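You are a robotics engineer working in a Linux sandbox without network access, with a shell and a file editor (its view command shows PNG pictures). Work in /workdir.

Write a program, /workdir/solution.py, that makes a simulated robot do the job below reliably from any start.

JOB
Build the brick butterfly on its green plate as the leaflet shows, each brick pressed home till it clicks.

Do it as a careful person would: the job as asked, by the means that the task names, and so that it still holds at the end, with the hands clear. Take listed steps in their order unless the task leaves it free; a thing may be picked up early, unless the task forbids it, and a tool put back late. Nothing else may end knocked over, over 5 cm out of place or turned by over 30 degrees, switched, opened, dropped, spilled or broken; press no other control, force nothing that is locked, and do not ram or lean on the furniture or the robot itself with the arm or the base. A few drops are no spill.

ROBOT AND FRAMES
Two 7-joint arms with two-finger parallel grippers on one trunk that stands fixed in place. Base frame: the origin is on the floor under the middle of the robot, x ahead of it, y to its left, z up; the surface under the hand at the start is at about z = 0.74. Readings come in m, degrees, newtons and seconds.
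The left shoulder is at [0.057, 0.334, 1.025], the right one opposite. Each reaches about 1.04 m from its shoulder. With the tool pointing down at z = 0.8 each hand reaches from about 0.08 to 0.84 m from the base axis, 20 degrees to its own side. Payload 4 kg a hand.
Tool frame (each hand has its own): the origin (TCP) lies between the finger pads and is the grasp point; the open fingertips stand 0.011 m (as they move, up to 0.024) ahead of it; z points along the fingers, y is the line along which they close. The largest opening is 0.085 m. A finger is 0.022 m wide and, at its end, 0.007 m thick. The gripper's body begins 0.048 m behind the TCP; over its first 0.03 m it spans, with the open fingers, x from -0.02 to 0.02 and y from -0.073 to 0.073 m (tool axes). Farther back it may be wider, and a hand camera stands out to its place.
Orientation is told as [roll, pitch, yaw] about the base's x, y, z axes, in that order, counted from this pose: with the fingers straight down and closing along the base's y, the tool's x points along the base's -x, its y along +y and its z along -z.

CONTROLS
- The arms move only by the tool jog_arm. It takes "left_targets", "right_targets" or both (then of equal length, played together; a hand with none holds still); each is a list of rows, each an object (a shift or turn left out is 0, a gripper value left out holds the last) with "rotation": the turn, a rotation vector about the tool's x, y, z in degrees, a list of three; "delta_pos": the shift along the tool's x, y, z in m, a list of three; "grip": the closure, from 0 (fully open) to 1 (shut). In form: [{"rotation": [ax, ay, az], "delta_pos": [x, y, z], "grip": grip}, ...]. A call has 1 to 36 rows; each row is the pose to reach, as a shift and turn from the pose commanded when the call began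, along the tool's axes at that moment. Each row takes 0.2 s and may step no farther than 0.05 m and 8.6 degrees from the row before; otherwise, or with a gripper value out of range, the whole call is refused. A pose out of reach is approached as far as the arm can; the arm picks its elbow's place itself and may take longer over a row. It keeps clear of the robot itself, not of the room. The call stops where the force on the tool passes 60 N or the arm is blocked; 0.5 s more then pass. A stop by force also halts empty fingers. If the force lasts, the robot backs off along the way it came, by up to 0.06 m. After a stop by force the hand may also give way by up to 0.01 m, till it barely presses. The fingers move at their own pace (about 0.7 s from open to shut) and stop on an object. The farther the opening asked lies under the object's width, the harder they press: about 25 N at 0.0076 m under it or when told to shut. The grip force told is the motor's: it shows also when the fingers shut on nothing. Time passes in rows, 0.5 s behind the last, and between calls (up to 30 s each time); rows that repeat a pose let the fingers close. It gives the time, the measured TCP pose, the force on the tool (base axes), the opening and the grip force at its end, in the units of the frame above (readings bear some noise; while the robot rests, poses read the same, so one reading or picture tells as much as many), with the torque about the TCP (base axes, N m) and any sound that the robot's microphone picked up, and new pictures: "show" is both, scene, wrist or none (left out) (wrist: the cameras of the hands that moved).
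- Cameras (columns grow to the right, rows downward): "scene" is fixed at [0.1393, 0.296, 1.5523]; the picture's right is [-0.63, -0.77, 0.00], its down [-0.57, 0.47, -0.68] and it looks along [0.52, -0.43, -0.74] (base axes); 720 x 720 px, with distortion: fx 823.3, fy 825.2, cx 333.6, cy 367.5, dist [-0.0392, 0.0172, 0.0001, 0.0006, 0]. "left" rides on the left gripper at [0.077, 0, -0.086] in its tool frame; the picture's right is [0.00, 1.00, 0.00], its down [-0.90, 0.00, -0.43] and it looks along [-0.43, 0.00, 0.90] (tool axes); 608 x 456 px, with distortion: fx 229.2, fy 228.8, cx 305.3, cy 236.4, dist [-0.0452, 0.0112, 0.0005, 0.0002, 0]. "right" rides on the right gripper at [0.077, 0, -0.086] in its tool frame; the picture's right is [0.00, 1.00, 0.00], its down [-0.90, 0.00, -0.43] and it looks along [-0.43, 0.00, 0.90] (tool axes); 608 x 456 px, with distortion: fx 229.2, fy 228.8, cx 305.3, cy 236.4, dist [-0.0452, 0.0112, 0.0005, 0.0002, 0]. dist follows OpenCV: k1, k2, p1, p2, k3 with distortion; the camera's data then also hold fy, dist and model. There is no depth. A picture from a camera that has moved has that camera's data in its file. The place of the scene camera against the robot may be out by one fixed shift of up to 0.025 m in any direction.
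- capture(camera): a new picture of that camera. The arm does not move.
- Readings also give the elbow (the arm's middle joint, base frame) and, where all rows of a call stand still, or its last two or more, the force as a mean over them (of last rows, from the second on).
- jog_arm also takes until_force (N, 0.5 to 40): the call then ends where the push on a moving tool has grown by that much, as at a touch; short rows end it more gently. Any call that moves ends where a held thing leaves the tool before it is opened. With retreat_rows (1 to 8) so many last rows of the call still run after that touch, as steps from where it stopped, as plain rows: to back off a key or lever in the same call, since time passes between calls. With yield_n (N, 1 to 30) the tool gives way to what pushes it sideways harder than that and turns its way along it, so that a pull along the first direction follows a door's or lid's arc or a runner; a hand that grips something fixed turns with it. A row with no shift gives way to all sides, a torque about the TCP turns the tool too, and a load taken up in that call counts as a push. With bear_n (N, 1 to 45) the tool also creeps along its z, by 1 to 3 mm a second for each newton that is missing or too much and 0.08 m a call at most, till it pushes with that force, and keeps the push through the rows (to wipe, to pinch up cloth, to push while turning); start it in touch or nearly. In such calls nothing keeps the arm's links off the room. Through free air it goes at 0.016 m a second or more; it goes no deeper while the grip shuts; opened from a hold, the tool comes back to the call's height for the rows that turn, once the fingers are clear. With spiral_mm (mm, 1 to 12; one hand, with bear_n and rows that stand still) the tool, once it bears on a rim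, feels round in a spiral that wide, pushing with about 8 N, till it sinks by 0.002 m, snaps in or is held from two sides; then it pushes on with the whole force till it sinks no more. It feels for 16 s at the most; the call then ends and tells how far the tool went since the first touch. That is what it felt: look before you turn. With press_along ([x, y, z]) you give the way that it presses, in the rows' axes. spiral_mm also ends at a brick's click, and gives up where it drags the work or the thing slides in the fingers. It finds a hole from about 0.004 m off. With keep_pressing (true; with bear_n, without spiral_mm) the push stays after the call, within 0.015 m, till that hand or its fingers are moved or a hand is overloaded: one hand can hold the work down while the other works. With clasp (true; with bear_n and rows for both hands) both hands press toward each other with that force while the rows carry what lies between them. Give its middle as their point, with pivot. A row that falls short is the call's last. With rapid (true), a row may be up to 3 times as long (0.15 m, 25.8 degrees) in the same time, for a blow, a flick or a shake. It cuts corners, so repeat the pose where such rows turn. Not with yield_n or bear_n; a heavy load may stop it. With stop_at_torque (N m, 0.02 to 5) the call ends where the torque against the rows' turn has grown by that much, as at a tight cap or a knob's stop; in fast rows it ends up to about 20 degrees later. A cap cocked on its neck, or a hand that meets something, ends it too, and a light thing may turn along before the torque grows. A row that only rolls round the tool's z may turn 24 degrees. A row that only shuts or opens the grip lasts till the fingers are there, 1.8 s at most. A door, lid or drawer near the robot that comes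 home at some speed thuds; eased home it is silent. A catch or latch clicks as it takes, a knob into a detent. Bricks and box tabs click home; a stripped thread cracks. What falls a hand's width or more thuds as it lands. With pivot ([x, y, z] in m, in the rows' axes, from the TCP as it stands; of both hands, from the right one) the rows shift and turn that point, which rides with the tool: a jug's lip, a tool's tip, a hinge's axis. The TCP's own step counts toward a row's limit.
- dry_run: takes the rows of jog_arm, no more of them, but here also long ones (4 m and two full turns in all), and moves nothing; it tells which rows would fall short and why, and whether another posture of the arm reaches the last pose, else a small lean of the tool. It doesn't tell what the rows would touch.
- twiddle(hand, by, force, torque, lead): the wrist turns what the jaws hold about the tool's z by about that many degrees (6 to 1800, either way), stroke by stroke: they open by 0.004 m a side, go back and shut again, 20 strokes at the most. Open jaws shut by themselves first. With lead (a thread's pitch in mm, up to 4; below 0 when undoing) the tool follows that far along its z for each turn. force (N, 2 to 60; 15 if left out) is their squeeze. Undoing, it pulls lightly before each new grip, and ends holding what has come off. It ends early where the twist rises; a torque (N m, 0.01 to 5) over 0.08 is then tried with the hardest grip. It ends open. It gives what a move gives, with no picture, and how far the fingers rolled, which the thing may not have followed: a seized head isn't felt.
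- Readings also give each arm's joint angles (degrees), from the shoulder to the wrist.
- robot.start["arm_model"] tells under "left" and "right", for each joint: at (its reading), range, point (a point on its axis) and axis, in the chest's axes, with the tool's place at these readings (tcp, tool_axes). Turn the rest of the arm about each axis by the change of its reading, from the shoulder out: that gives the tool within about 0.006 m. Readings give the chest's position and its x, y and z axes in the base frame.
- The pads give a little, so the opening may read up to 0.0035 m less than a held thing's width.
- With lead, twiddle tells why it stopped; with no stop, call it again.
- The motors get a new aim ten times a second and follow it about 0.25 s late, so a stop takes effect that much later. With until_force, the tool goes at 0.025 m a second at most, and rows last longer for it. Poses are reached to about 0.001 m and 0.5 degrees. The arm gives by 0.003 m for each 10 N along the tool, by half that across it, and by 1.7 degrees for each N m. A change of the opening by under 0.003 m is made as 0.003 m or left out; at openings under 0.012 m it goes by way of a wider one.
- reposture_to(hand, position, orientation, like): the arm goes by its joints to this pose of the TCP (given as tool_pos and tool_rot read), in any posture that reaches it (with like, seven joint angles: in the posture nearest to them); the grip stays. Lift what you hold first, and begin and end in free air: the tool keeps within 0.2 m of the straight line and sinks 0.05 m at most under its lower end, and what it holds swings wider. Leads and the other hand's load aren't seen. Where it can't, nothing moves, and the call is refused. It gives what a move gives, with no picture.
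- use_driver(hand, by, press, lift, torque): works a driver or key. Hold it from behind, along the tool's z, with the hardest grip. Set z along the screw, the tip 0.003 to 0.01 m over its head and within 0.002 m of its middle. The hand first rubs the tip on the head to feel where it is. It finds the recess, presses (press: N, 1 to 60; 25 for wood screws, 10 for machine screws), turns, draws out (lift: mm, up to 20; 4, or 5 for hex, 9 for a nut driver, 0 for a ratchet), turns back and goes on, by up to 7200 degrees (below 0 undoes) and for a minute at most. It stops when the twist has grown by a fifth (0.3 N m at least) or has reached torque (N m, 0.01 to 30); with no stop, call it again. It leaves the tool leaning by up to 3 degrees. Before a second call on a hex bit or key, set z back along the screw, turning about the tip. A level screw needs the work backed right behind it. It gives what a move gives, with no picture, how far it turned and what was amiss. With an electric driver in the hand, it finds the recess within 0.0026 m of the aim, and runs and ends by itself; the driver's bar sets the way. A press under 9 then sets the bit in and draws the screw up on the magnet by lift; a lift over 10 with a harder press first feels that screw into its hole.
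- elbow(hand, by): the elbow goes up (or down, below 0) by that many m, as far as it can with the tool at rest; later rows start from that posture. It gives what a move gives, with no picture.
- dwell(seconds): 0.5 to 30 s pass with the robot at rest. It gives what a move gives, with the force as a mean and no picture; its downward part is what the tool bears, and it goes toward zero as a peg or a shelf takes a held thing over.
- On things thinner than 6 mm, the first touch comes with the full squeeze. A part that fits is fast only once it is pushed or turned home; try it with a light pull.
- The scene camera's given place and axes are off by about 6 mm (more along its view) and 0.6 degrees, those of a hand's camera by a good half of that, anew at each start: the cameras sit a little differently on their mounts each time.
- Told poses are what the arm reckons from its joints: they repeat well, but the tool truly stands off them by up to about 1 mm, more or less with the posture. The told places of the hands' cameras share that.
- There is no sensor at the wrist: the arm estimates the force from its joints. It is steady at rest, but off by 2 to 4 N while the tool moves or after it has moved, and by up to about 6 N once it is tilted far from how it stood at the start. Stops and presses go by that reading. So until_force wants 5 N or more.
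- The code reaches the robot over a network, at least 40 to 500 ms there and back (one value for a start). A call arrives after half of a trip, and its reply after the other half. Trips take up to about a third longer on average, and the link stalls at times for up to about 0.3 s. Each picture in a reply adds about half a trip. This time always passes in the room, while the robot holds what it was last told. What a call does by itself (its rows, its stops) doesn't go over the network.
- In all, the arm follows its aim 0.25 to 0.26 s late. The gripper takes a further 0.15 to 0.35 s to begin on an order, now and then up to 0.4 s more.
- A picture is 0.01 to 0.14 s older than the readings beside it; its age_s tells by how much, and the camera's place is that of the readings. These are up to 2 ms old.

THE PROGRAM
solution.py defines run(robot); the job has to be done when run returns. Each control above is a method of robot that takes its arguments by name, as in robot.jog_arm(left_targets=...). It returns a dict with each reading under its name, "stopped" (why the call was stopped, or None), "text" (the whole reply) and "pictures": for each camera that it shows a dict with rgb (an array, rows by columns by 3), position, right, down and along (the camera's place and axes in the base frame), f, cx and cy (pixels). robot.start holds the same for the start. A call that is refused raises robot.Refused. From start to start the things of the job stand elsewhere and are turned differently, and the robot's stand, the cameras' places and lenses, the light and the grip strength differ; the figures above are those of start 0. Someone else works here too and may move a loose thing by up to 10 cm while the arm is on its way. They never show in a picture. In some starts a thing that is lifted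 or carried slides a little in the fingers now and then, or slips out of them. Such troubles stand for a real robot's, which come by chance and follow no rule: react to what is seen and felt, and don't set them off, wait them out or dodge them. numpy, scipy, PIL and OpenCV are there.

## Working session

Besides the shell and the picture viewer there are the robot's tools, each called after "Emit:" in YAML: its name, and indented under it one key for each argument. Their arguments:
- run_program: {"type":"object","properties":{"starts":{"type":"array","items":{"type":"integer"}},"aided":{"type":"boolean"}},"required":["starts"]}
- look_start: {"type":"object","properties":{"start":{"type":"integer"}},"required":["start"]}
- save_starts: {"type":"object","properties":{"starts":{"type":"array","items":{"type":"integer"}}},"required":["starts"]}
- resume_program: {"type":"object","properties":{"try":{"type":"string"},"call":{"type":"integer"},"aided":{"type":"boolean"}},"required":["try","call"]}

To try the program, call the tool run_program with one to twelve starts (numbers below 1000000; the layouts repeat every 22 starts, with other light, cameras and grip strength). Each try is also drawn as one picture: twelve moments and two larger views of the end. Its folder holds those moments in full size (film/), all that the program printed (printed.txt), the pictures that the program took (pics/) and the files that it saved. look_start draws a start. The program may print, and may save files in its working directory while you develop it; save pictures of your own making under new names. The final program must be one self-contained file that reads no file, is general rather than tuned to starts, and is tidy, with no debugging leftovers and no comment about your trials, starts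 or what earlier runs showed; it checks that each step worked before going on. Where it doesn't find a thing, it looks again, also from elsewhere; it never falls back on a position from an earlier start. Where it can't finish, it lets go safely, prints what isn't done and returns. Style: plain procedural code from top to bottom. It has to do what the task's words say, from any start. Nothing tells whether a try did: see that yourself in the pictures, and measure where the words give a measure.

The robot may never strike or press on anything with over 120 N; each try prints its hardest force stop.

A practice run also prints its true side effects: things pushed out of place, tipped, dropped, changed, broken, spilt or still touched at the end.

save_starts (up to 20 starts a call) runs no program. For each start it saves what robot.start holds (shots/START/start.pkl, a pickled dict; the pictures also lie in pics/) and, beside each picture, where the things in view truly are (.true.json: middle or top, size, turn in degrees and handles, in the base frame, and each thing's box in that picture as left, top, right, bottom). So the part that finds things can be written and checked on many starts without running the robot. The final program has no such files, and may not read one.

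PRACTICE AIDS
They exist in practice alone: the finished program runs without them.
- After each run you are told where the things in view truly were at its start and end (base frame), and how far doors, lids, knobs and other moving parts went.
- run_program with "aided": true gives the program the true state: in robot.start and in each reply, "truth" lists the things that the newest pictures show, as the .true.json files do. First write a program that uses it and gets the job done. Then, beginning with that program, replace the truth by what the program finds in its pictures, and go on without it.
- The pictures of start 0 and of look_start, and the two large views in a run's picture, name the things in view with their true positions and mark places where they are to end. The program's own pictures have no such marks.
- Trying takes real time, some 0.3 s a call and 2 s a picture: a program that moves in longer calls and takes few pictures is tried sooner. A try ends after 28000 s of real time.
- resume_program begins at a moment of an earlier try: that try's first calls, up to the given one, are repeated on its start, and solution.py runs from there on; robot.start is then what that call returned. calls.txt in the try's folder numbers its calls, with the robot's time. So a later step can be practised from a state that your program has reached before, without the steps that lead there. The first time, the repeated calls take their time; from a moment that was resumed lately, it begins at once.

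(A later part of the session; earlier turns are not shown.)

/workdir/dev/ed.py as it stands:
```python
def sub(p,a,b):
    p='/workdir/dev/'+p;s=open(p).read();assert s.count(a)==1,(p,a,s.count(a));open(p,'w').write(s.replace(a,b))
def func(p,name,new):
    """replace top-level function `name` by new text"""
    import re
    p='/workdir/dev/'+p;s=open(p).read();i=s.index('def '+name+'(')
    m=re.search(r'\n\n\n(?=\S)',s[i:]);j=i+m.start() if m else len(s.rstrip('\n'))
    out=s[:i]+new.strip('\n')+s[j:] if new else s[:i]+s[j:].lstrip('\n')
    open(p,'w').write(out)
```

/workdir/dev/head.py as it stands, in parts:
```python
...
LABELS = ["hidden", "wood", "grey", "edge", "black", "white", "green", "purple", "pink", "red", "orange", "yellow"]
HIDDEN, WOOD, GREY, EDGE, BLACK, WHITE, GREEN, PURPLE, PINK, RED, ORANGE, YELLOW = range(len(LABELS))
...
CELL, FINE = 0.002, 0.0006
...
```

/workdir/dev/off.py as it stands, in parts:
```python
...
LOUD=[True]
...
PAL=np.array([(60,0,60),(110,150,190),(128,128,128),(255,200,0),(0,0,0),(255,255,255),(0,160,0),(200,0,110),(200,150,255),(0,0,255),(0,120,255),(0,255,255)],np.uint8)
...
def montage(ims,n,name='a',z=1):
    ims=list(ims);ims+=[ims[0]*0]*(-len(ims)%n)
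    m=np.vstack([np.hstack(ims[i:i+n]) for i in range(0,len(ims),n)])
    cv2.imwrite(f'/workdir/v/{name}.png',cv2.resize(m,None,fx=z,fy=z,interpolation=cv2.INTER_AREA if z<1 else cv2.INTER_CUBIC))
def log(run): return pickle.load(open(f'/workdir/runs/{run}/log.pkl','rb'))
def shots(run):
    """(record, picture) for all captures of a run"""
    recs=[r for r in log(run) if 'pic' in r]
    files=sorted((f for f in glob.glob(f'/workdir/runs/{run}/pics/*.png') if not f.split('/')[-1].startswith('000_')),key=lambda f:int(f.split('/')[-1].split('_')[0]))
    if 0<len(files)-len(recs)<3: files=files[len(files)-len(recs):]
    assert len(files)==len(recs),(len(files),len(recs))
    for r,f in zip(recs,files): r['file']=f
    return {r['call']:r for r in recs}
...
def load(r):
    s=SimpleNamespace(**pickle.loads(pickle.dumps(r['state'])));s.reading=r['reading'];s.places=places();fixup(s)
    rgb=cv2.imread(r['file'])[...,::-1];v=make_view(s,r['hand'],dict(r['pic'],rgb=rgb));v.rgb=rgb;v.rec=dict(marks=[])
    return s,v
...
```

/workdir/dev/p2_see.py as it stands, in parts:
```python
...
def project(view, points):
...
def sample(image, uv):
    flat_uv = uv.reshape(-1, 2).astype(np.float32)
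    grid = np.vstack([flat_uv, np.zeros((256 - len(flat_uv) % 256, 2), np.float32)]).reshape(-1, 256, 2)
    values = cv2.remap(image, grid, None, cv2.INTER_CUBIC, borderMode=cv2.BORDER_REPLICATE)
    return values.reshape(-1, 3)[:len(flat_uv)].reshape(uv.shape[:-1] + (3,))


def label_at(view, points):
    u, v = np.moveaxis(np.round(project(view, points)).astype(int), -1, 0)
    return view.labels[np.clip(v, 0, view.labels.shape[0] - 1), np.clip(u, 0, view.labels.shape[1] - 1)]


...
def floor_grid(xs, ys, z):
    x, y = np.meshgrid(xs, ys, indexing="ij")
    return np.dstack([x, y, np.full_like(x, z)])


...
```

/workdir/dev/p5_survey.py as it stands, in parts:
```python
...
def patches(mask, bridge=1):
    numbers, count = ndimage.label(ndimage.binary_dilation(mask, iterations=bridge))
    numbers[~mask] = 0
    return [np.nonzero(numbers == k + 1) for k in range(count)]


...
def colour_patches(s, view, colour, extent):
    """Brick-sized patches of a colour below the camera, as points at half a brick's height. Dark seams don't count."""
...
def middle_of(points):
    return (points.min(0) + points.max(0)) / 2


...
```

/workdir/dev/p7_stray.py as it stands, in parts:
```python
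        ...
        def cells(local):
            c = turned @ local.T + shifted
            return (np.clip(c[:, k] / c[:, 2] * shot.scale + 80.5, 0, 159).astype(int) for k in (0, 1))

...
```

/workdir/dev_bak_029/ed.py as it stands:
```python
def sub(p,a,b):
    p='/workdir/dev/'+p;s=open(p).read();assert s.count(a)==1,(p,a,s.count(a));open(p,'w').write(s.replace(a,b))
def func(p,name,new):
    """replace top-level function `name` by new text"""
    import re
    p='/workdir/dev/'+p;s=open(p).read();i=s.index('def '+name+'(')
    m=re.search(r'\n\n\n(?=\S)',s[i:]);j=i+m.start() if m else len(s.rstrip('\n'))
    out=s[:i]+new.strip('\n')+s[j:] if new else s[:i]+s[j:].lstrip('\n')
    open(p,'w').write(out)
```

View /workdir/v/a.png

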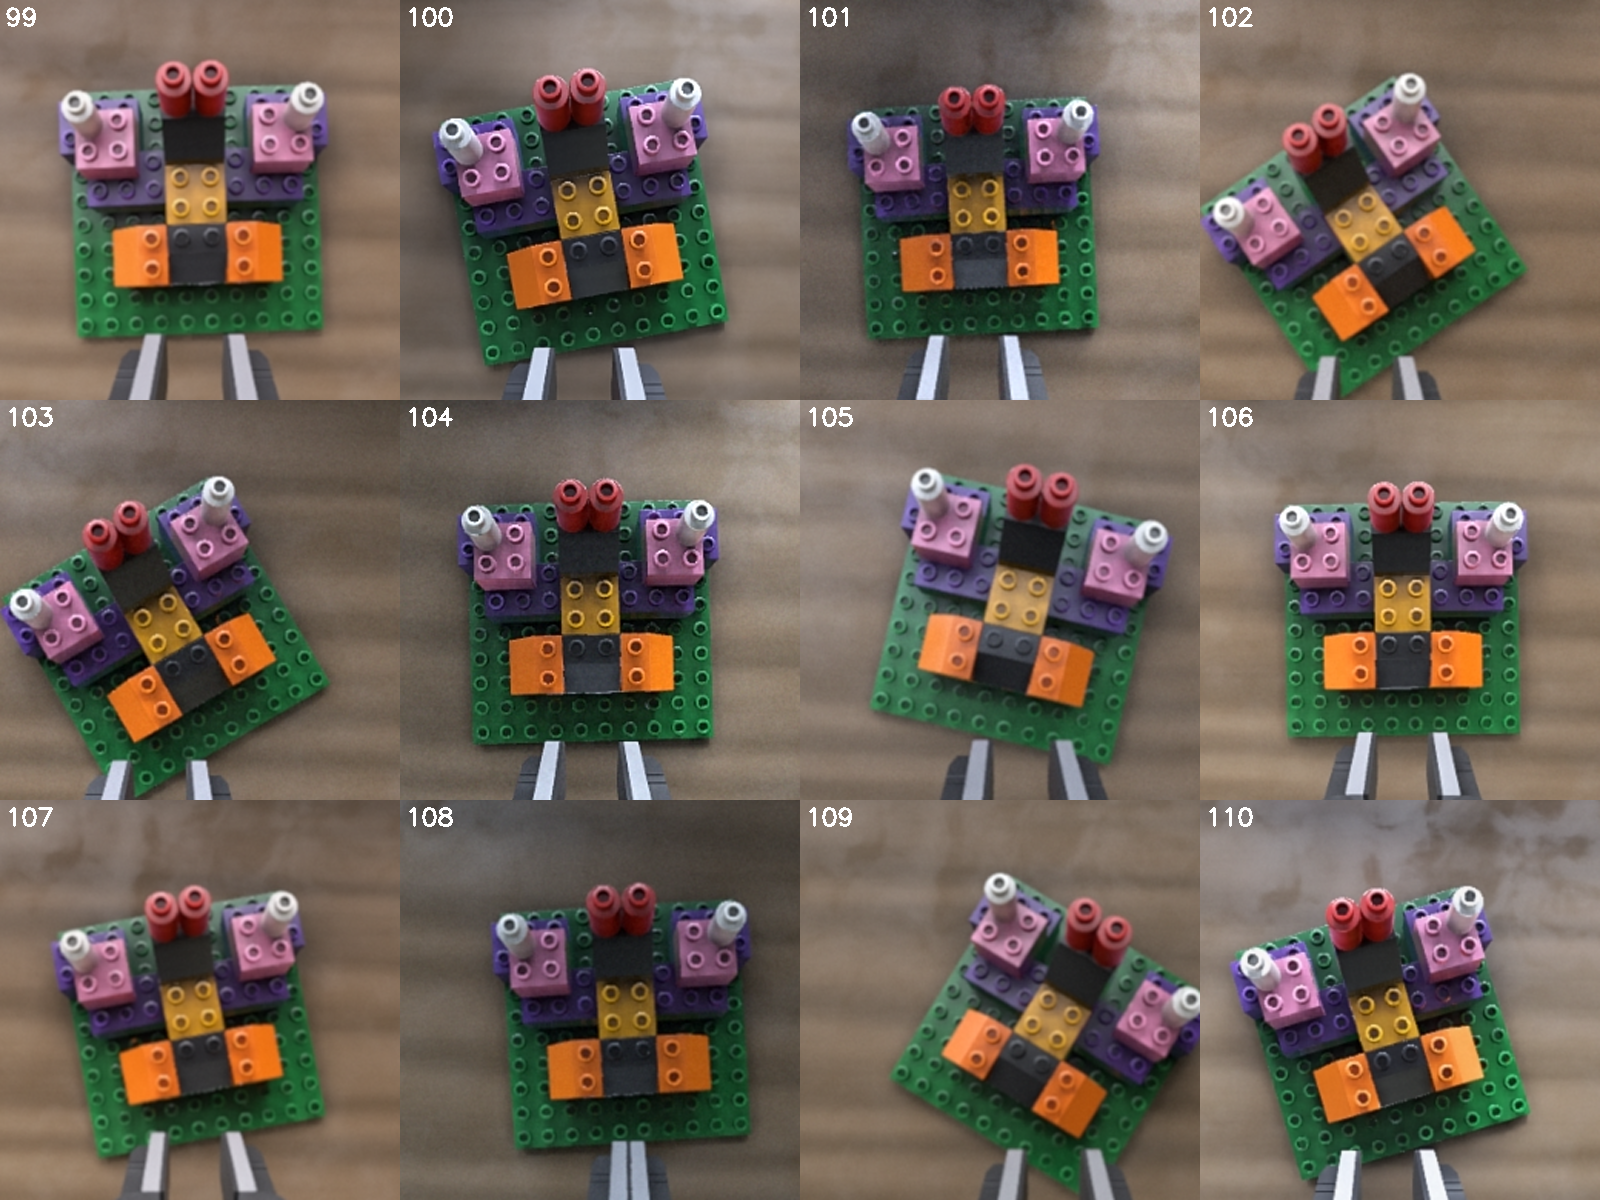

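```bash
cd /workdir && awk '/===== 4 /,/===== 6 /' runs/035_start110/out.txt | grep -vE "stage|  plate|held free" | cut -c1-230 | head -40; grep survey runs/035_start110/out.txt | head -1 | cut -c1-420; echo; awk '/===== 12 /,/===== 13 /' runs/035_start108/out.txt | grep -vE "stage|  plate|identify" | cut -c1-150; echo; awk '/===== 10 /,/===== 11 /' runs/035_start102/out.txt | grep -vE "  plate|identify" | cut -c1-150
```

```text
[177 t357] ===== 4 orange 2x2
[179 t362]   identify orange | slope [ 550.9 -474.9  740.2   40.9] sc 7.3 cov 10.3 sh 0.92 st [25 22] | 2x2 [ 550.9 -474.9  739.9   40.7] sc 5.5 cov 10.4 sh 0.62 st [25 22  0  2]
[181 t366]   identify orange | slope [ 687.  -406.9  740.4 -172.4] sc 6.6 cov 9.9 sh 0.73 st [29 28] | slope [ 652.4 -413.6  740.     5.3] sc 6.0 cov 10.8 sh 0.65 st [20 23]
[183 t370]   identify orange | slope [781.2 -44.2 740.7 -36.8] sc 7.1 cov 8.3 sh 0.98 st [27 27] | slope [768.4 -34.7 740.2 143.4] sc 5.4 cov 3.4 sh 0.85 st [27 28]
[207 t414] survey 16 front 0.496 wall -0.803 orange 545,-479 pink 748,-343 red 592,289 purple 668,41 pink 744,109 red 753,253 orange 775,-43 yellow 568,-340 orange 667,-408 black 566,-558 purple 803,190 black 741,-467 black 539,-2
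[215 t428]   search plate [ 575.25 -336.83  758.9 ] 0.34
[217 t431]   identify orange | slope [ 550.8 -474.6  740.2   40.6] sc 7.3 cov 10.0 sh 0.94 st [24 21] | 2x2 [ 550.7 -474.6  739.9   40.4] sc 5.4 cov 10.0 sh 0.62 st [24 22  0  2]
[219 t434]   identify orange | slope [ 686.8 -406.7  740.4 -173. ] sc 6.2 cov 9.5 sh 0.65 st [29 29] | slope [ 653.  -413.7  740.3    4.7] sc 5.9 cov 10.8 sh 0.60 st [24 23]
[227 t447]   study orange ['2x2', 'slope'] [ 667.63 -408.95  751.1 ] 4
[227 t447]   make out orange | 2x2 [ 702. -405.  752.] up [0.01 0.   1.  ] sc 49.1 sh 0.79 | 2x2 [ 702. -405.  752.] up [0.01 0.   1.  ] sc 48.9 sh 0.78
[229 t454]   identify orange | 2x2 [ 702.2 -404.6  740.1    7.6] sc 8.6 cov 12.3 sh 0.84 st [26 21 23 24] | slope [ 702.2 -404.6  740.1    7.7] sc 6.2 cov 11.8 sh 0.77 st [26 20]
[232 t460]   pick right [ 702.24 -404.62  771.42  180.      0.      7.55] short -0.2 width 0.0316 of 0.0315 36.4
[243 t477]   PRESS 2x2 [0. 0.] off [ 0.11 -0.04] h 0.6 CLICK
[244 t478] result home
[247 t484] ===== 5 orange 2x2
[249 t488]   identify orange | slope [781.3 -44.3 740.4 -36.9] sc 7.2 cov 8.4 sh 0.98 st [29 26] | slope [768.5 -34.8 740.  142.9] sc 5.4 cov 3.6 sh 0.85 st [26 29]
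[273 t532] survey 15 front 0.496 wall -0.803 orange 545,-478 pink 745,108 pink 748,-345 red 592,289 red 752,253 orange 773,-39 orange 635,-415 purple 804,191 yellow 567,-338 purple 668,39 black 742,-466 black 538,-253 black 565,-5
[281 t546]   search plate [ 574.87 -336.33  755.9 ] 0.37
[283 t549]   identify orange | slope [ 550.7 -474.5  740.    40.7] sc 7.3 cov 10.4 sh 0.90 st [26 24] | 2x2 [ 550.7 -474.5  739.8   40.6] sc 5.4 cov 10.3 sh 0.59 st [26 25  0  2]
[285 t552]   identify orange | 2x2 [ 636.3 -415.   740.2    4.9] sc 8.3 cov 11.5 sh 0.85 st [27 23 23 21] | slope [ 636.3 -415.1  740.2    4.8] sc 6.5 cov 11.2 sh 0.85 st [27 22]
[287 t555]   identify orange | 2x2 [ 636.1 -415.2  740.1    5.1] sc 8.8 cov 12.1 sh 0.86 st [25 26 25 22] | slope [ 636.1 -415.2  740.1    5. ] sc 6.6 cov 11.9 sh 0.83 st [25 25]
[290 t560]   pick right [ 636.14 -415.24  771.42  180.      0.      5.1 ] short 0.1 width 0.0316 of 0.0315 36.8
[301 t576]   PRESS 2x2 [0. 0.] off [-0.44 -0.12] h 0.7 CLICK
[302 t578] result home
[305 t583] ===== 6 purple 2x3
[26 t50] survey 19 front 0.502 wall -0.799 orange 548,-480 pink 750,-346 red 592,289 pink 745,108 purple 668,41 purple 654,-494 purple 530,137 red 754,252 orange 774,-44 yellow 570,-341 orange 670,-411 purple 803,191 black 567,-560 black 739,-468 black 539,-256 black 588,-59 black 686,-644 white 558,-117 white 613,-230

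[450 t1015] ===== 12 black slope
[455 t1029]   pick right [ 579.4  -324.56  783.3   180.      0.     32.65] short -0.3 width 0.0097 of 0.0092 38.8
[458 t1036]   held free [-0.58  0.81  0.08] [0.22 0.09 0.09] 0.77 firm [ 0.71  7.46 43.2 ] [ 0.04  0.03 -0.15] 0.81
[461 t1040]   held free [-0.12  2.52  3.94] [-1.08  0.03  0.22] 0.70 firm [ 0.68  7.65 43.2 ] [ 0.03  0.02 -0.2 ] 0.81
[463 t1045]   PRESS slope [0. 0.] off [ 0.02 -0.21] h 19.6 miss
[465 t1047]   held free [ 0.19  0.19 -0.87] [-0.14 -0.05 -0.01] 0.80 firm [ 0.65  8.16 43.23] [-0.01 -0.01  0.07] 0.80
[467 t1049]   held free [-0.18  2.09  3.54] [-1.21  0.01  0.1 ] 0.69 firm [ 0.49  7.62 43.22] [ 0.02  0.02 -0.05] 0.81
[469 t1054]   PRESS slope [0. 0.] off [-0.11 -0.25] h 19.6 miss
[471 t1056]   held free [0.28 2.61 4.12] [-1.63 -0.04  0.04] 0.69 firm [ 0.8   8.02 43.23] [ 0.01 -0.01  0.  ] 0.73
[473 t1058]   held free [-0.26  0.63  0.62] [-0.05  0.04  0.08] 0.79 firm [ 0.31  7.79 43.18] [ 0.02  0.01 -0.17] 0.79
[475 t1064]   PRESS slope [-0.7  0. ] off [ 0.23 -0.46] h 19.6 miss
[477 t1065]   held free [-0.23  0.34 -0.43] [-0.11  0.03  0.04] 0.76 firm [ 0.58  7.77 43.23] [ 0.02 -0.01  0.03] 0.80
[479 t1068]   held free [-0.06  2.24  3.84] [-1.14  0.01  0.1 ] 0.64 firm [ 0.46  7.67 43.21] [ 0.02  0.   -0.04] 0.76
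[484 t1080]   PRESS slope [0.7 0. ] off [0.24 0.34] h 0.3 CLICK
[485 t1082] result home
[488 t1088] ===== 13 yellow 2x2

[352 t664] ===== 10 pink 2x2
[359 t677]   pick right [515.68  68.95 770.82 180.     0.     4.12] short 0.2 width 0.0315 of 0.0315 22.0
[362 t683]   held free [-0.31 -0.09  0.68] [ 0.02  0.46 -0.04] 0.92 firm [-0.6   0.08 31.65] [ 0.   -0.02  0.1 ] 0.90
[365 t686]   held free [-0.31  0.01  1.  ] [ 0.01  0.56 -0.08] 0.93 firm [-0.78 -0.01 31.6 ] [-0.   -0.04  0.1 ] 0.90
[368 t691]     stage 2 h 4.3 F [-0.7 -0.4  8.2] xy [ 0.72 -0.06] r 0.62 -1
[369 t693]     stage 12 h 4.0 F [-0.4 -0.6 17. ] xy [0.72 0.04] r 0.62 -1
[370 t694]     stage 18 h 3.9 F [-2.5  0.1 21.6] xy [0.72 0.04] r 0.62 -1
[371 t696]   PRESS 2x2 [0. 0.] off [0.95 0.14] h 3.9 miss
[373 t697]   held free [-0.69 -0.33  1.04] [ 0.01  1.01 -0.01] 0.88 firm [-1.06  0.36 31.51] [-0.01 -0.08  0.03] 0.83
[376 t700]   held free [-0.12 -0.06  1.3 ] [0.02 0.98 0.02] 0.87 firm [-0.64  0.11 31.5 ] [-0.01 -0.07  0.03] 0.82
[379 t704]     stage 2 h 2.8 F [-0.4  0.8  5.6] xy [0.08 0.33] r 0.62 -1
[380 t706]     stage 12 h 0.0 F [-1.7  0.1 10.4] xy [-0.32  0.23] r 0.62 0
[381 t707]     ! right heard: pop off 0.3
[381 t707]   PRESS 2x2 [0. 0.] off [ 0.46 -0.15] h 0.0 miss
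[386 t715]     stage 2 h 0.2 F [-1.8 -0.3  2.8] xy [-0.81  0.21] r 0.62 -1
[387 t716]     stage 12 h -0.1 F [-3.4 -1.6 11.3] xy [-1.11  0.11] r 0.62 0
[388 t718]   ON TOP -0.1 0
[389 t719] result home
[392 t724] ===== 11 pink 2x2
```

```bash
cd /workdir && cat dev/p5_survey.py; cat dev/t8.py
```

```text
# ---- Finding things from above ----

def patches(mask, bridge=1):
    numbers, count = ndimage.label(ndimage.binary_dilation(mask, iterations=bridge))
    numbers[~mask] = 0
    return [np.nonzero(numbers == k + 1) for k in range(count)]


def filled(mask):
    hull = cv2.convexHull(cv2.findNonZero(np.uint8(mask)))
    return cv2.fillConvexPoly(np.zeros(mask.shape, np.uint8), hull, 1) > 0


def map_table(s, views):
    """Find the table's front edge, the leaflet, and roughly the plate, in a plan pieced together from the pictures."""
    grid = floor_grid(np.arange(0.4, 1.06, CELL), np.arange(-0.85, 0.6, CELL), s.table + PLATE)
    layers = np.array([label_at(view, grid) for view in views])
    slant = np.array([norm(grid[..., :2] - view.T[:2, 3], axis=-1) for view in views])
    labels = np.take_along_axis(layers, (slant + (layers == HIDDEN)).argmin(0)[None], 0)[0]
    middle = labels[:, np.abs(grid[0, :, 1]) < 0.3]
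    s.front = grid[np.argmax((middle == WOOD).sum(1) > 0.4 * middle.shape[1]), 0, 0]
    printed = (labels == GREEN) & (grid[..., 0] > 0.9) & (np.abs(grid[..., 1]) < 0.45)
    sheet = np.zeros_like(printed)
    for cells in patches(labels > GREY, 2) if printed.any() else []:
        x, y = grid[cells][:, :2].T
        if len(x) > 30 and x.max() > 0.98 and x.min() > 0.75 and abs(y.mean() - np.median(grid[printed][:, 1])) < 0.36:
            sheet[cells] = True
    if sheet.any():
        columns = sheet.any(0)
        slope, offset = theilslopes(grid[sheet.argmax(0)[columns], 0, 0], grid[0, columns, 1], method="joint")[:2]
        sheet = filled(sheet & (grid[..., 0] > slope * grid[..., 1] + offset - 0.006))
    s.sheet = grid[sheet][:, :2]
    green = patches((labels == GREEN) & ~sheet & (grid[..., 0] > s.front), 2)
    square = [cells for cells in green if 0.008 < len(cells[0]) * CELL ** 2 < 0.032]
    s.dbg_labels = labels  #dbg
    return grid[max(square, key=lambda cells: len(cells[0]))].mean(0)[:2] if square else None


def find_wall(s, views):
    """How far the hand may go toward the wall at the table's right end, whose foot shows as a dark seam."""
    view, ys = min(views, key=lambda view: view.T[:2, 3].sum()), np.arange(-1.0, -0.6, CELL)
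    strip = sample(view.image, project(view, floor_grid(np.arange(0.55, 0.78, 0.01), ys, s.table)))
    seam = ndimage.black_tophat(np.median(np.log(strip.mean(-1).clip(0) + 8), 0), 15)
    return (ys[seam.argmax()] if seam.max() > 0.15 else ys[0]) + (0.005 if view.calibrated else 0.009)


def colour_patches(s, view, colour, extent):
    """Brick-sized patches of a colour below the camera, as points at half a brick's height. Dark seams don't count."""
    span = np.arange(-extent, extent, CELL)
    grid = floor_grid(view.T[0, 3] + span, view.T[1, 3] + span, s.table + 0.012)
    least, most = (0.5e-4, 7e-4) if colour in (RED, WHITE) else (2.5e-4, 50e-4)
    mask = ndimage.binary_opening(label_at(view, grid) == colour, np.ones((2, 2)))
    sized = [grid[cells] for cells in patches(mask) if least < len(cells[0]) * CELL ** 2 < most]
    return [points for points in sized if colour != BLACK or min(cv2.minAreaRect(np.float32(points[:, :2]))[1]) > 0.013]


def middle_of(points):
    return (points.min(0) + points.max(0)) / 2


def find_bricks(s, views):
    """Loose bricks on the table, each from the picture that shows it most nearly from above.
    The longer a brick has been missed, the farther out the pictures are searched."""
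    found, bricks, extent = [], [], 0.27 + 0.03 * s.searches
    taken = cKDTree(np.vstack([s.sheet, footprint("plate", s.plate)]))
    for view in views:
        for colour in (BLACK, WHITE, PURPLE, PINK, RED, ORANGE, YELLOW):
            for points in colour_patches(s, view, colour, extent + 0.03):
                middle = middle_of(points)
                slant = norm(middle[:2] - view.T[:2, 3])
                ring = label_at(view, middle + circle(norm(points - middle, axis=1).max() + 0.01, 40))
                if (slant < extent and s.front + 0.005 < middle[0] < 1.0 and np.mean(ring == WOOD) > 0.35
                        and taken.query(middle[:2])[0] > 0.008):
                    small = len(points) * CELL ** 2 < (1.5e-4 if colour in (RED, WHITE) else 7e-4)
                    deceptive = {WHITE: 1, BLACK: 0.1, YELLOW: 0.1}.get(colour, 0)
                    found.append((slant + 0.3 * small + 0.3 * np.mean(ring == HIDDEN) + deceptive, colour, points))
    for _, colour, points in sorted(found, key=lambda item: item[0]):
        at = middle_of(points)[:2]
        if all(norm(other.cells - at, axis=1).min() > 0.012 and norm(points[:, :2] - other.at, axis=1).min() > 0.006
               for other in bricks):
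            bricks.append(SimpleNamespace(colour=colour, kind=None, T=None, at=at, cells=points[:, :2],
                                          top=s.table + BODY + STUD_HEIGHT))
    return bricks


def footprint(kind, T):
    """Points spread over the ground that a part covers."""
    a, b = (np.linspace(-1, 1, 4 * n + 1) * (n * PITCH / 2 - GAP) for n in STUDS[kind])
    return apply(T, floor_grid(a, b, 0).reshape(-1, 3))[:, :2]
"""replays the surveys of runs; prints those whose counts by colour differ from what is still to be built"""
from off import *
import re,collections,os
LOUD[0]=False;n=bad=0
for pre in sys.argv[1:]:
  for d in sorted(glob.glob(f'/workdir/runs/{pre}_*')):
    run=d.split('/')[-1]
    try: sh=shots(run)
    except AssertionError: continue
    calls=sorted(sh)
    for l in open(d+'/out.txt'):
        m=re.match(r'\[(\d+) t\d+\] survey',l)
        if not m: continue
        c=int(m[1]);before=[k for k in calls if k<=c];i=max(j for j,k in enumerate(before) if sh[k]['hand']=='left')
        views=[load(sh[k])[1] for k in before[i-3:i+7]]
        s,_=load(sh[min(k for k in calls if k>c)]);s.searches=int(os.environ.get("S",0));map_table(s,views)
        for view in views: view.labels[covered_by(s,view,s.built,4 if view.calibrated else 12)]=HIDDEN
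        B=find_bricks(s,views);got=collections.Counter(LABELS[b.colour] for b in B);want=collections.Counter(LABELS[p.colour] for p in s.places[len(s.built):]);n+=1
        if got!=want:
            bad+=1;print(run,c,'extra',dict(got-want),'missing',dict(want-got),'lost' if s.lost else '',[(b.at*1000).round().tolist() for b in B if LABELS[b.colour] in got-want])
print(n,bad)
```

```bash
cd /workdir/dev && cat > w8.py <<'E'
from off import *
LOUD[0]=False
sh=shots('035_start110');calls=sorted(sh)[:10];ims=[]
for c in calls:
    s,v=load(sh[c])
    for P in colour_patches(s,v,ORANGE,.3):
        m=middle_of(P)
        if norm(m[:2]-(.67,-.41))<.06: print(c,(m[:2]*1000).round(),'area %.1f'%(len(P)*CELL**2*1e4),np.array(cv2.minAreaRect(np.float32(P[:,:2]))[1])*1000,'slant %.2f'%norm(m[:2]-v.T[:2,3]))
    if c in calls[4:8]:
        g=floor_grid(np.arange(.76,.58,-.0007),np.arange(-.32,-.5,-.0007),.752)
        ims.append(np.vstack([sample(v.rgb.astype(np.float32),project(v,g)).clip(0,255).astype(np.uint8)[...,::-1],PAL[label_at(v,g)]]))
montage(ims,4)
E
python w8.py
```

```text
14 [ 670. -411.] area 36.0 [108.59  40.55] slant 0.15
16 [ 670. -409.] area 36.5 [109.88  41.17] slant 0.17
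18 [ 637. -431.] area 4.5 [13.76 42.27] slant 0.11
18 [ 696. -406.] area 13.7 [44. 52.] slant 0.11
20 [ 669. -409.] area 33.9 [108.16  40.44] slant 0.08
22 [ 670. -404.] area 38.2 [106.  50.] slant 0.28
24 [ 671. -404.] area 41.3 [107.78  51.68] slant 0.30
```

View /workdir/v/a.png

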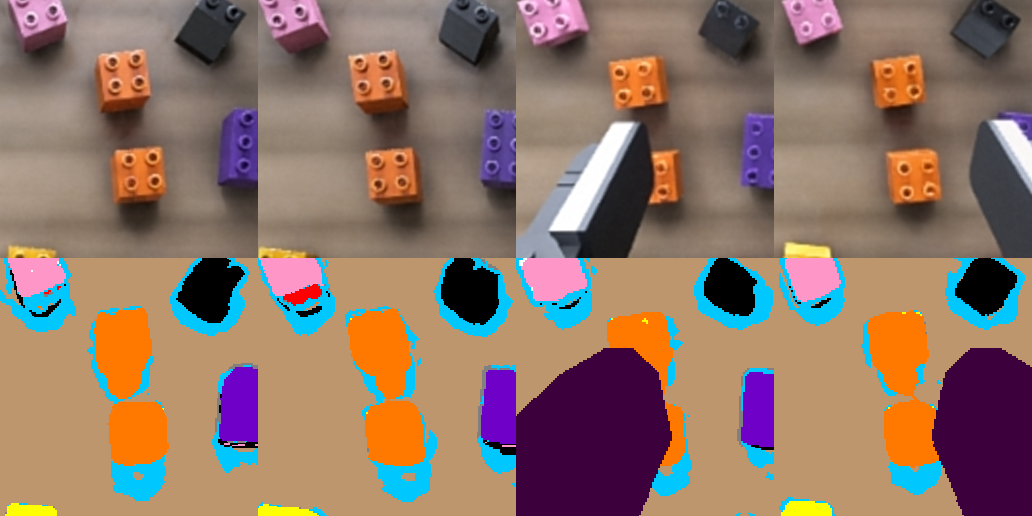

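```bash
cd /workdir/dev && cat > w8.py <<'E'
from off import *
import re
L=[]
for d in sorted(glob.glob('/workdir/runs/02[459]_*')+glob.glob('/workdir/runs/035_*')):
    run=d.split('/')[-1];recs=[r for r in log(run) if 'pic' in r and 'state' in r];seen=set()
    for r in recs:
        st=r['state']
        if st['surveys'] in seen or not st['loose'] or st['stale']: continue
        for b in st['loose']:
            key=(tuple(b.at.round(4)))
            if b.T is None and b.kind is None and key not in seen:
                seen.add(key);P=b.cells-b.cells.mean(0);a=P@np.linalg.svd(P,full_matrices=False)[2][0]
                L.append((np.ptp(a)*1000,run,LABELS[b.colour],(b.at*1000).round(),st['surveys']))
L.sort(key=lambda x:-x[0]);print(len(L))
for x in L[:16]: print('%.0f'%x[0],*x[1:])
E
python w8.py
```

```text
1635
152 024_start31 black [922. 392.] 2
148 024_start37 black [929. 394.] 2
146 024_start31 black [925. 393.] 3
130 024_start31 black [751. 392.] 1
124 024_start40 black [756. 393.] 6
118 024_start31 black [767. 393.] 3
118 024_start55 black [756. 393.] 1
116 029_start91 purple [628.  60.] 2
110 024_start31 black [772. 392.] 2
110 035_start110 orange [ 668. -409.] 2
108 035_start110 orange [ 670. -411.] 1
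104 024_start53 black [490. -94.] 1
100 024_start37 black [905. 395.] 3
94 024_start31 black [599. 392.] 1
90 024_start31 black [864. 392.] 1
88 024_start40 black [756. 393.] 1
```

```bash
cd /workdir/dev && python - <<'E'
from ed import *
func('p5_survey.py','colour_patches','''def halved(points):
    """A patch as it is, or in two if it is too long for one brick."""
    spread = points - points.mean(0)
    along = spread @ np.linalg.eigh(spread.T @ spread)[1][:, -1]
    return [points[along < 0], points[along >= 0]] if np.ptp(along) > 0.09 else [points]


def colour_patches(s, view, colour, extent):
    """Brick-sized patches of a colour below the camera, as points at half a brick's height. Dark seams don't count."""
    span = np.arange(-extent, extent, CELL)
    grid = floor_grid(view.T[0, 3] + span, view.T[1, 3] + span, s.table + 0.012)
    least, most = (0.5e-4, 7e-4) if colour in (RED, WHITE) else (2.5e-4, 50e-4)
    mask = ndimage.binary_opening(label_at(view, grid) == colour, np.ones((2, 2)))
    sized = [grid[cells] for cells in patches(mask) if least < len(cells[0]) * CELL ** 2 < most]
    if colour == BLACK:
        return [points for points in sized if min(cv2.minAreaRect(np.float32(points[:, :2]))[1]) > 0.013]
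    return [half for points in sized for half in halved(points)]
''')
E
time python t8.py 035 029 2>&1 | cut -c1-200
```

```text
035_start110 207 extra {'black': 1} missing {} lost [[566.0, -558.0], [741.0, -468.0], [539.0, -255.0], [942.0, -153.0]]
029_start88 31 extra {'black': 1} missing {}  [[566.0, -556.0], [742.0, -465.0], [589.0, -56.0], [538.0, -251.0], [687.0, -642.0], [772.0, 196.0]]
029_start89 26 extra {'white': 2} missing {}  [[643.0, 116.0], [601.0, -41.0], [684.0, -71.0], [683.0, 148.0]]
029_start95 26 extra {'yellow': 1} missing {}  [[605.0, -344.0], [692.0, 253.0]]
029_start97 214 extra {} missing {'purple': 1} lost []
48 5
real	3m0.209s
user	2m58.512s
sys	0m1.425s
```

```bash
cd /workdir; cat dev/leaf.py dev/leaf2.py; ls v | head -50; ls runs | head -14
```

```text
from geo import *
P=pickle.load(open('../runs/005_start3/P.pkl','rb'))
A=np.array([0.8382,-0.0764,0.74]);B=np.array([0.959,-0.4869,0.74])
e=(B-A)/np.linalg.norm(B-A);n=np.cross([0,0,1],e)
up=n*0.5+np.array([0,0,0.866])
uvs=[(u,v) for v in (0.235,0.15,0.065) for u in ((0.045,0.125,0.21,0.29,0.375) if v!=0.15 else (0.375,0.29,0.21,0.125,0.045))]
out={}
for p,(u,v) in zip(P[1:],uvs):
    g=np.linspace(-0.055,0.055,660)
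    U,V=np.meshgrid(u+g,v-g-0.003)
    X=A+U[...,None]*e+V[...,None]*up
    m=proj(p,X).reshape(660,660,2).astype(np.float32)
    im=cv2.remap(p['rgb'],m[...,0],m[...,1],cv2.INTER_LANCZOS4)
    im=(np.clip(im/255.*1.3,0,1)**0.7*255).astype(np.uint8)
    out[(v,u)]=im[...,::-1]
ks=sorted(out,key=lambda k:(-k[0],k[1]))
ims=[out[k] for k in ks]
cv2.imwrite('../v/L0.png',np.vstack([np.hstack(ims[0:3]),np.hstack(ims[3:6])]))
cv2.imwrite('../v/L1.png',np.vstack([np.hstack(ims[6:9]),np.hstack(ims[9:12])]))
cv2.imwrite('../v/L2.png',np.hstack(ims[12:15]))
from off import *
import os
ims={}
for d in sorted(glob.glob('/workdir/runs/02[0-9]_*')+glob.glob('/workdir/runs/01[4-9]_*'))[::-1]:
    n=int(d.split('start')[1])%22
    if n<19 or n in ims or not os.path.exists(d+'/log.pkl'): continue
    try: sh=shots(d.split('/')[-1]);calls=sorted(sh)[:10];views=[load(sh[k])[1] for k in calls]
    except Exception as e: continue
    if [sh[k]['hand'] for k in calls].count('left')!=4: continue
    grid=floor_grid(np.arange(1.15,.85,-.001),np.arange(-.1,-.7,-.001),.76);best=None
    for v in views[6:9]:
        g=ndimage.binary_closing(label_at(v,grid)>=GREEN,iterations=3)
        P=[grid[c].mean(0) for c in patches(g) if len(c[0])>900 and (label_at(v,grid[c])==GREEN).mean()>.3]
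        if not P: continue
        x0=min(p[0] for p in P);p=min((p for p in P),key=lambda p:p[1]+1.5*(p[0]-x0));u,w=project(v,p)
        if best is None or p[1]<best[0][1]-.03 or abs(p[1]-best[0][1])<.03 and abs(u-304)<abs(best[2]-304): best=(p,v,u,w)
    if best is None: continue
    p,v,u,w=best;u=int(np.clip(u-20,75,533));w=int(np.clip(w,45,400))
    im=cv2.resize(np.ascontiguousarray(v.rgb[w-45:w+45,u-75:u+55,::-1]),None,fx=3,fy=3,interpolation=cv2.INTER_CUBIC)
    im=(np.clip(im/np.percentile(im,97),0,1)**.7*255).astype(np.uint8);cv2.putText(im,str(n),(5,25),0,.8,(0,0,255),2);ims[n]=im
print(sorted(ims));montage([ims[k] for k in sorted(ims)],4)
L0.png
L1.png
L2.png
a.png
b.png
c.png
leaf0.png
m0.png
m1.png
m2.png
m3.png
r0.png
003_start7
004_start3
005_start3
006_start3
007_start3
008_start3
009_start3
010_start0
010_start10
010_start12
010_start14
010_start20
010_start8
011_start0
```

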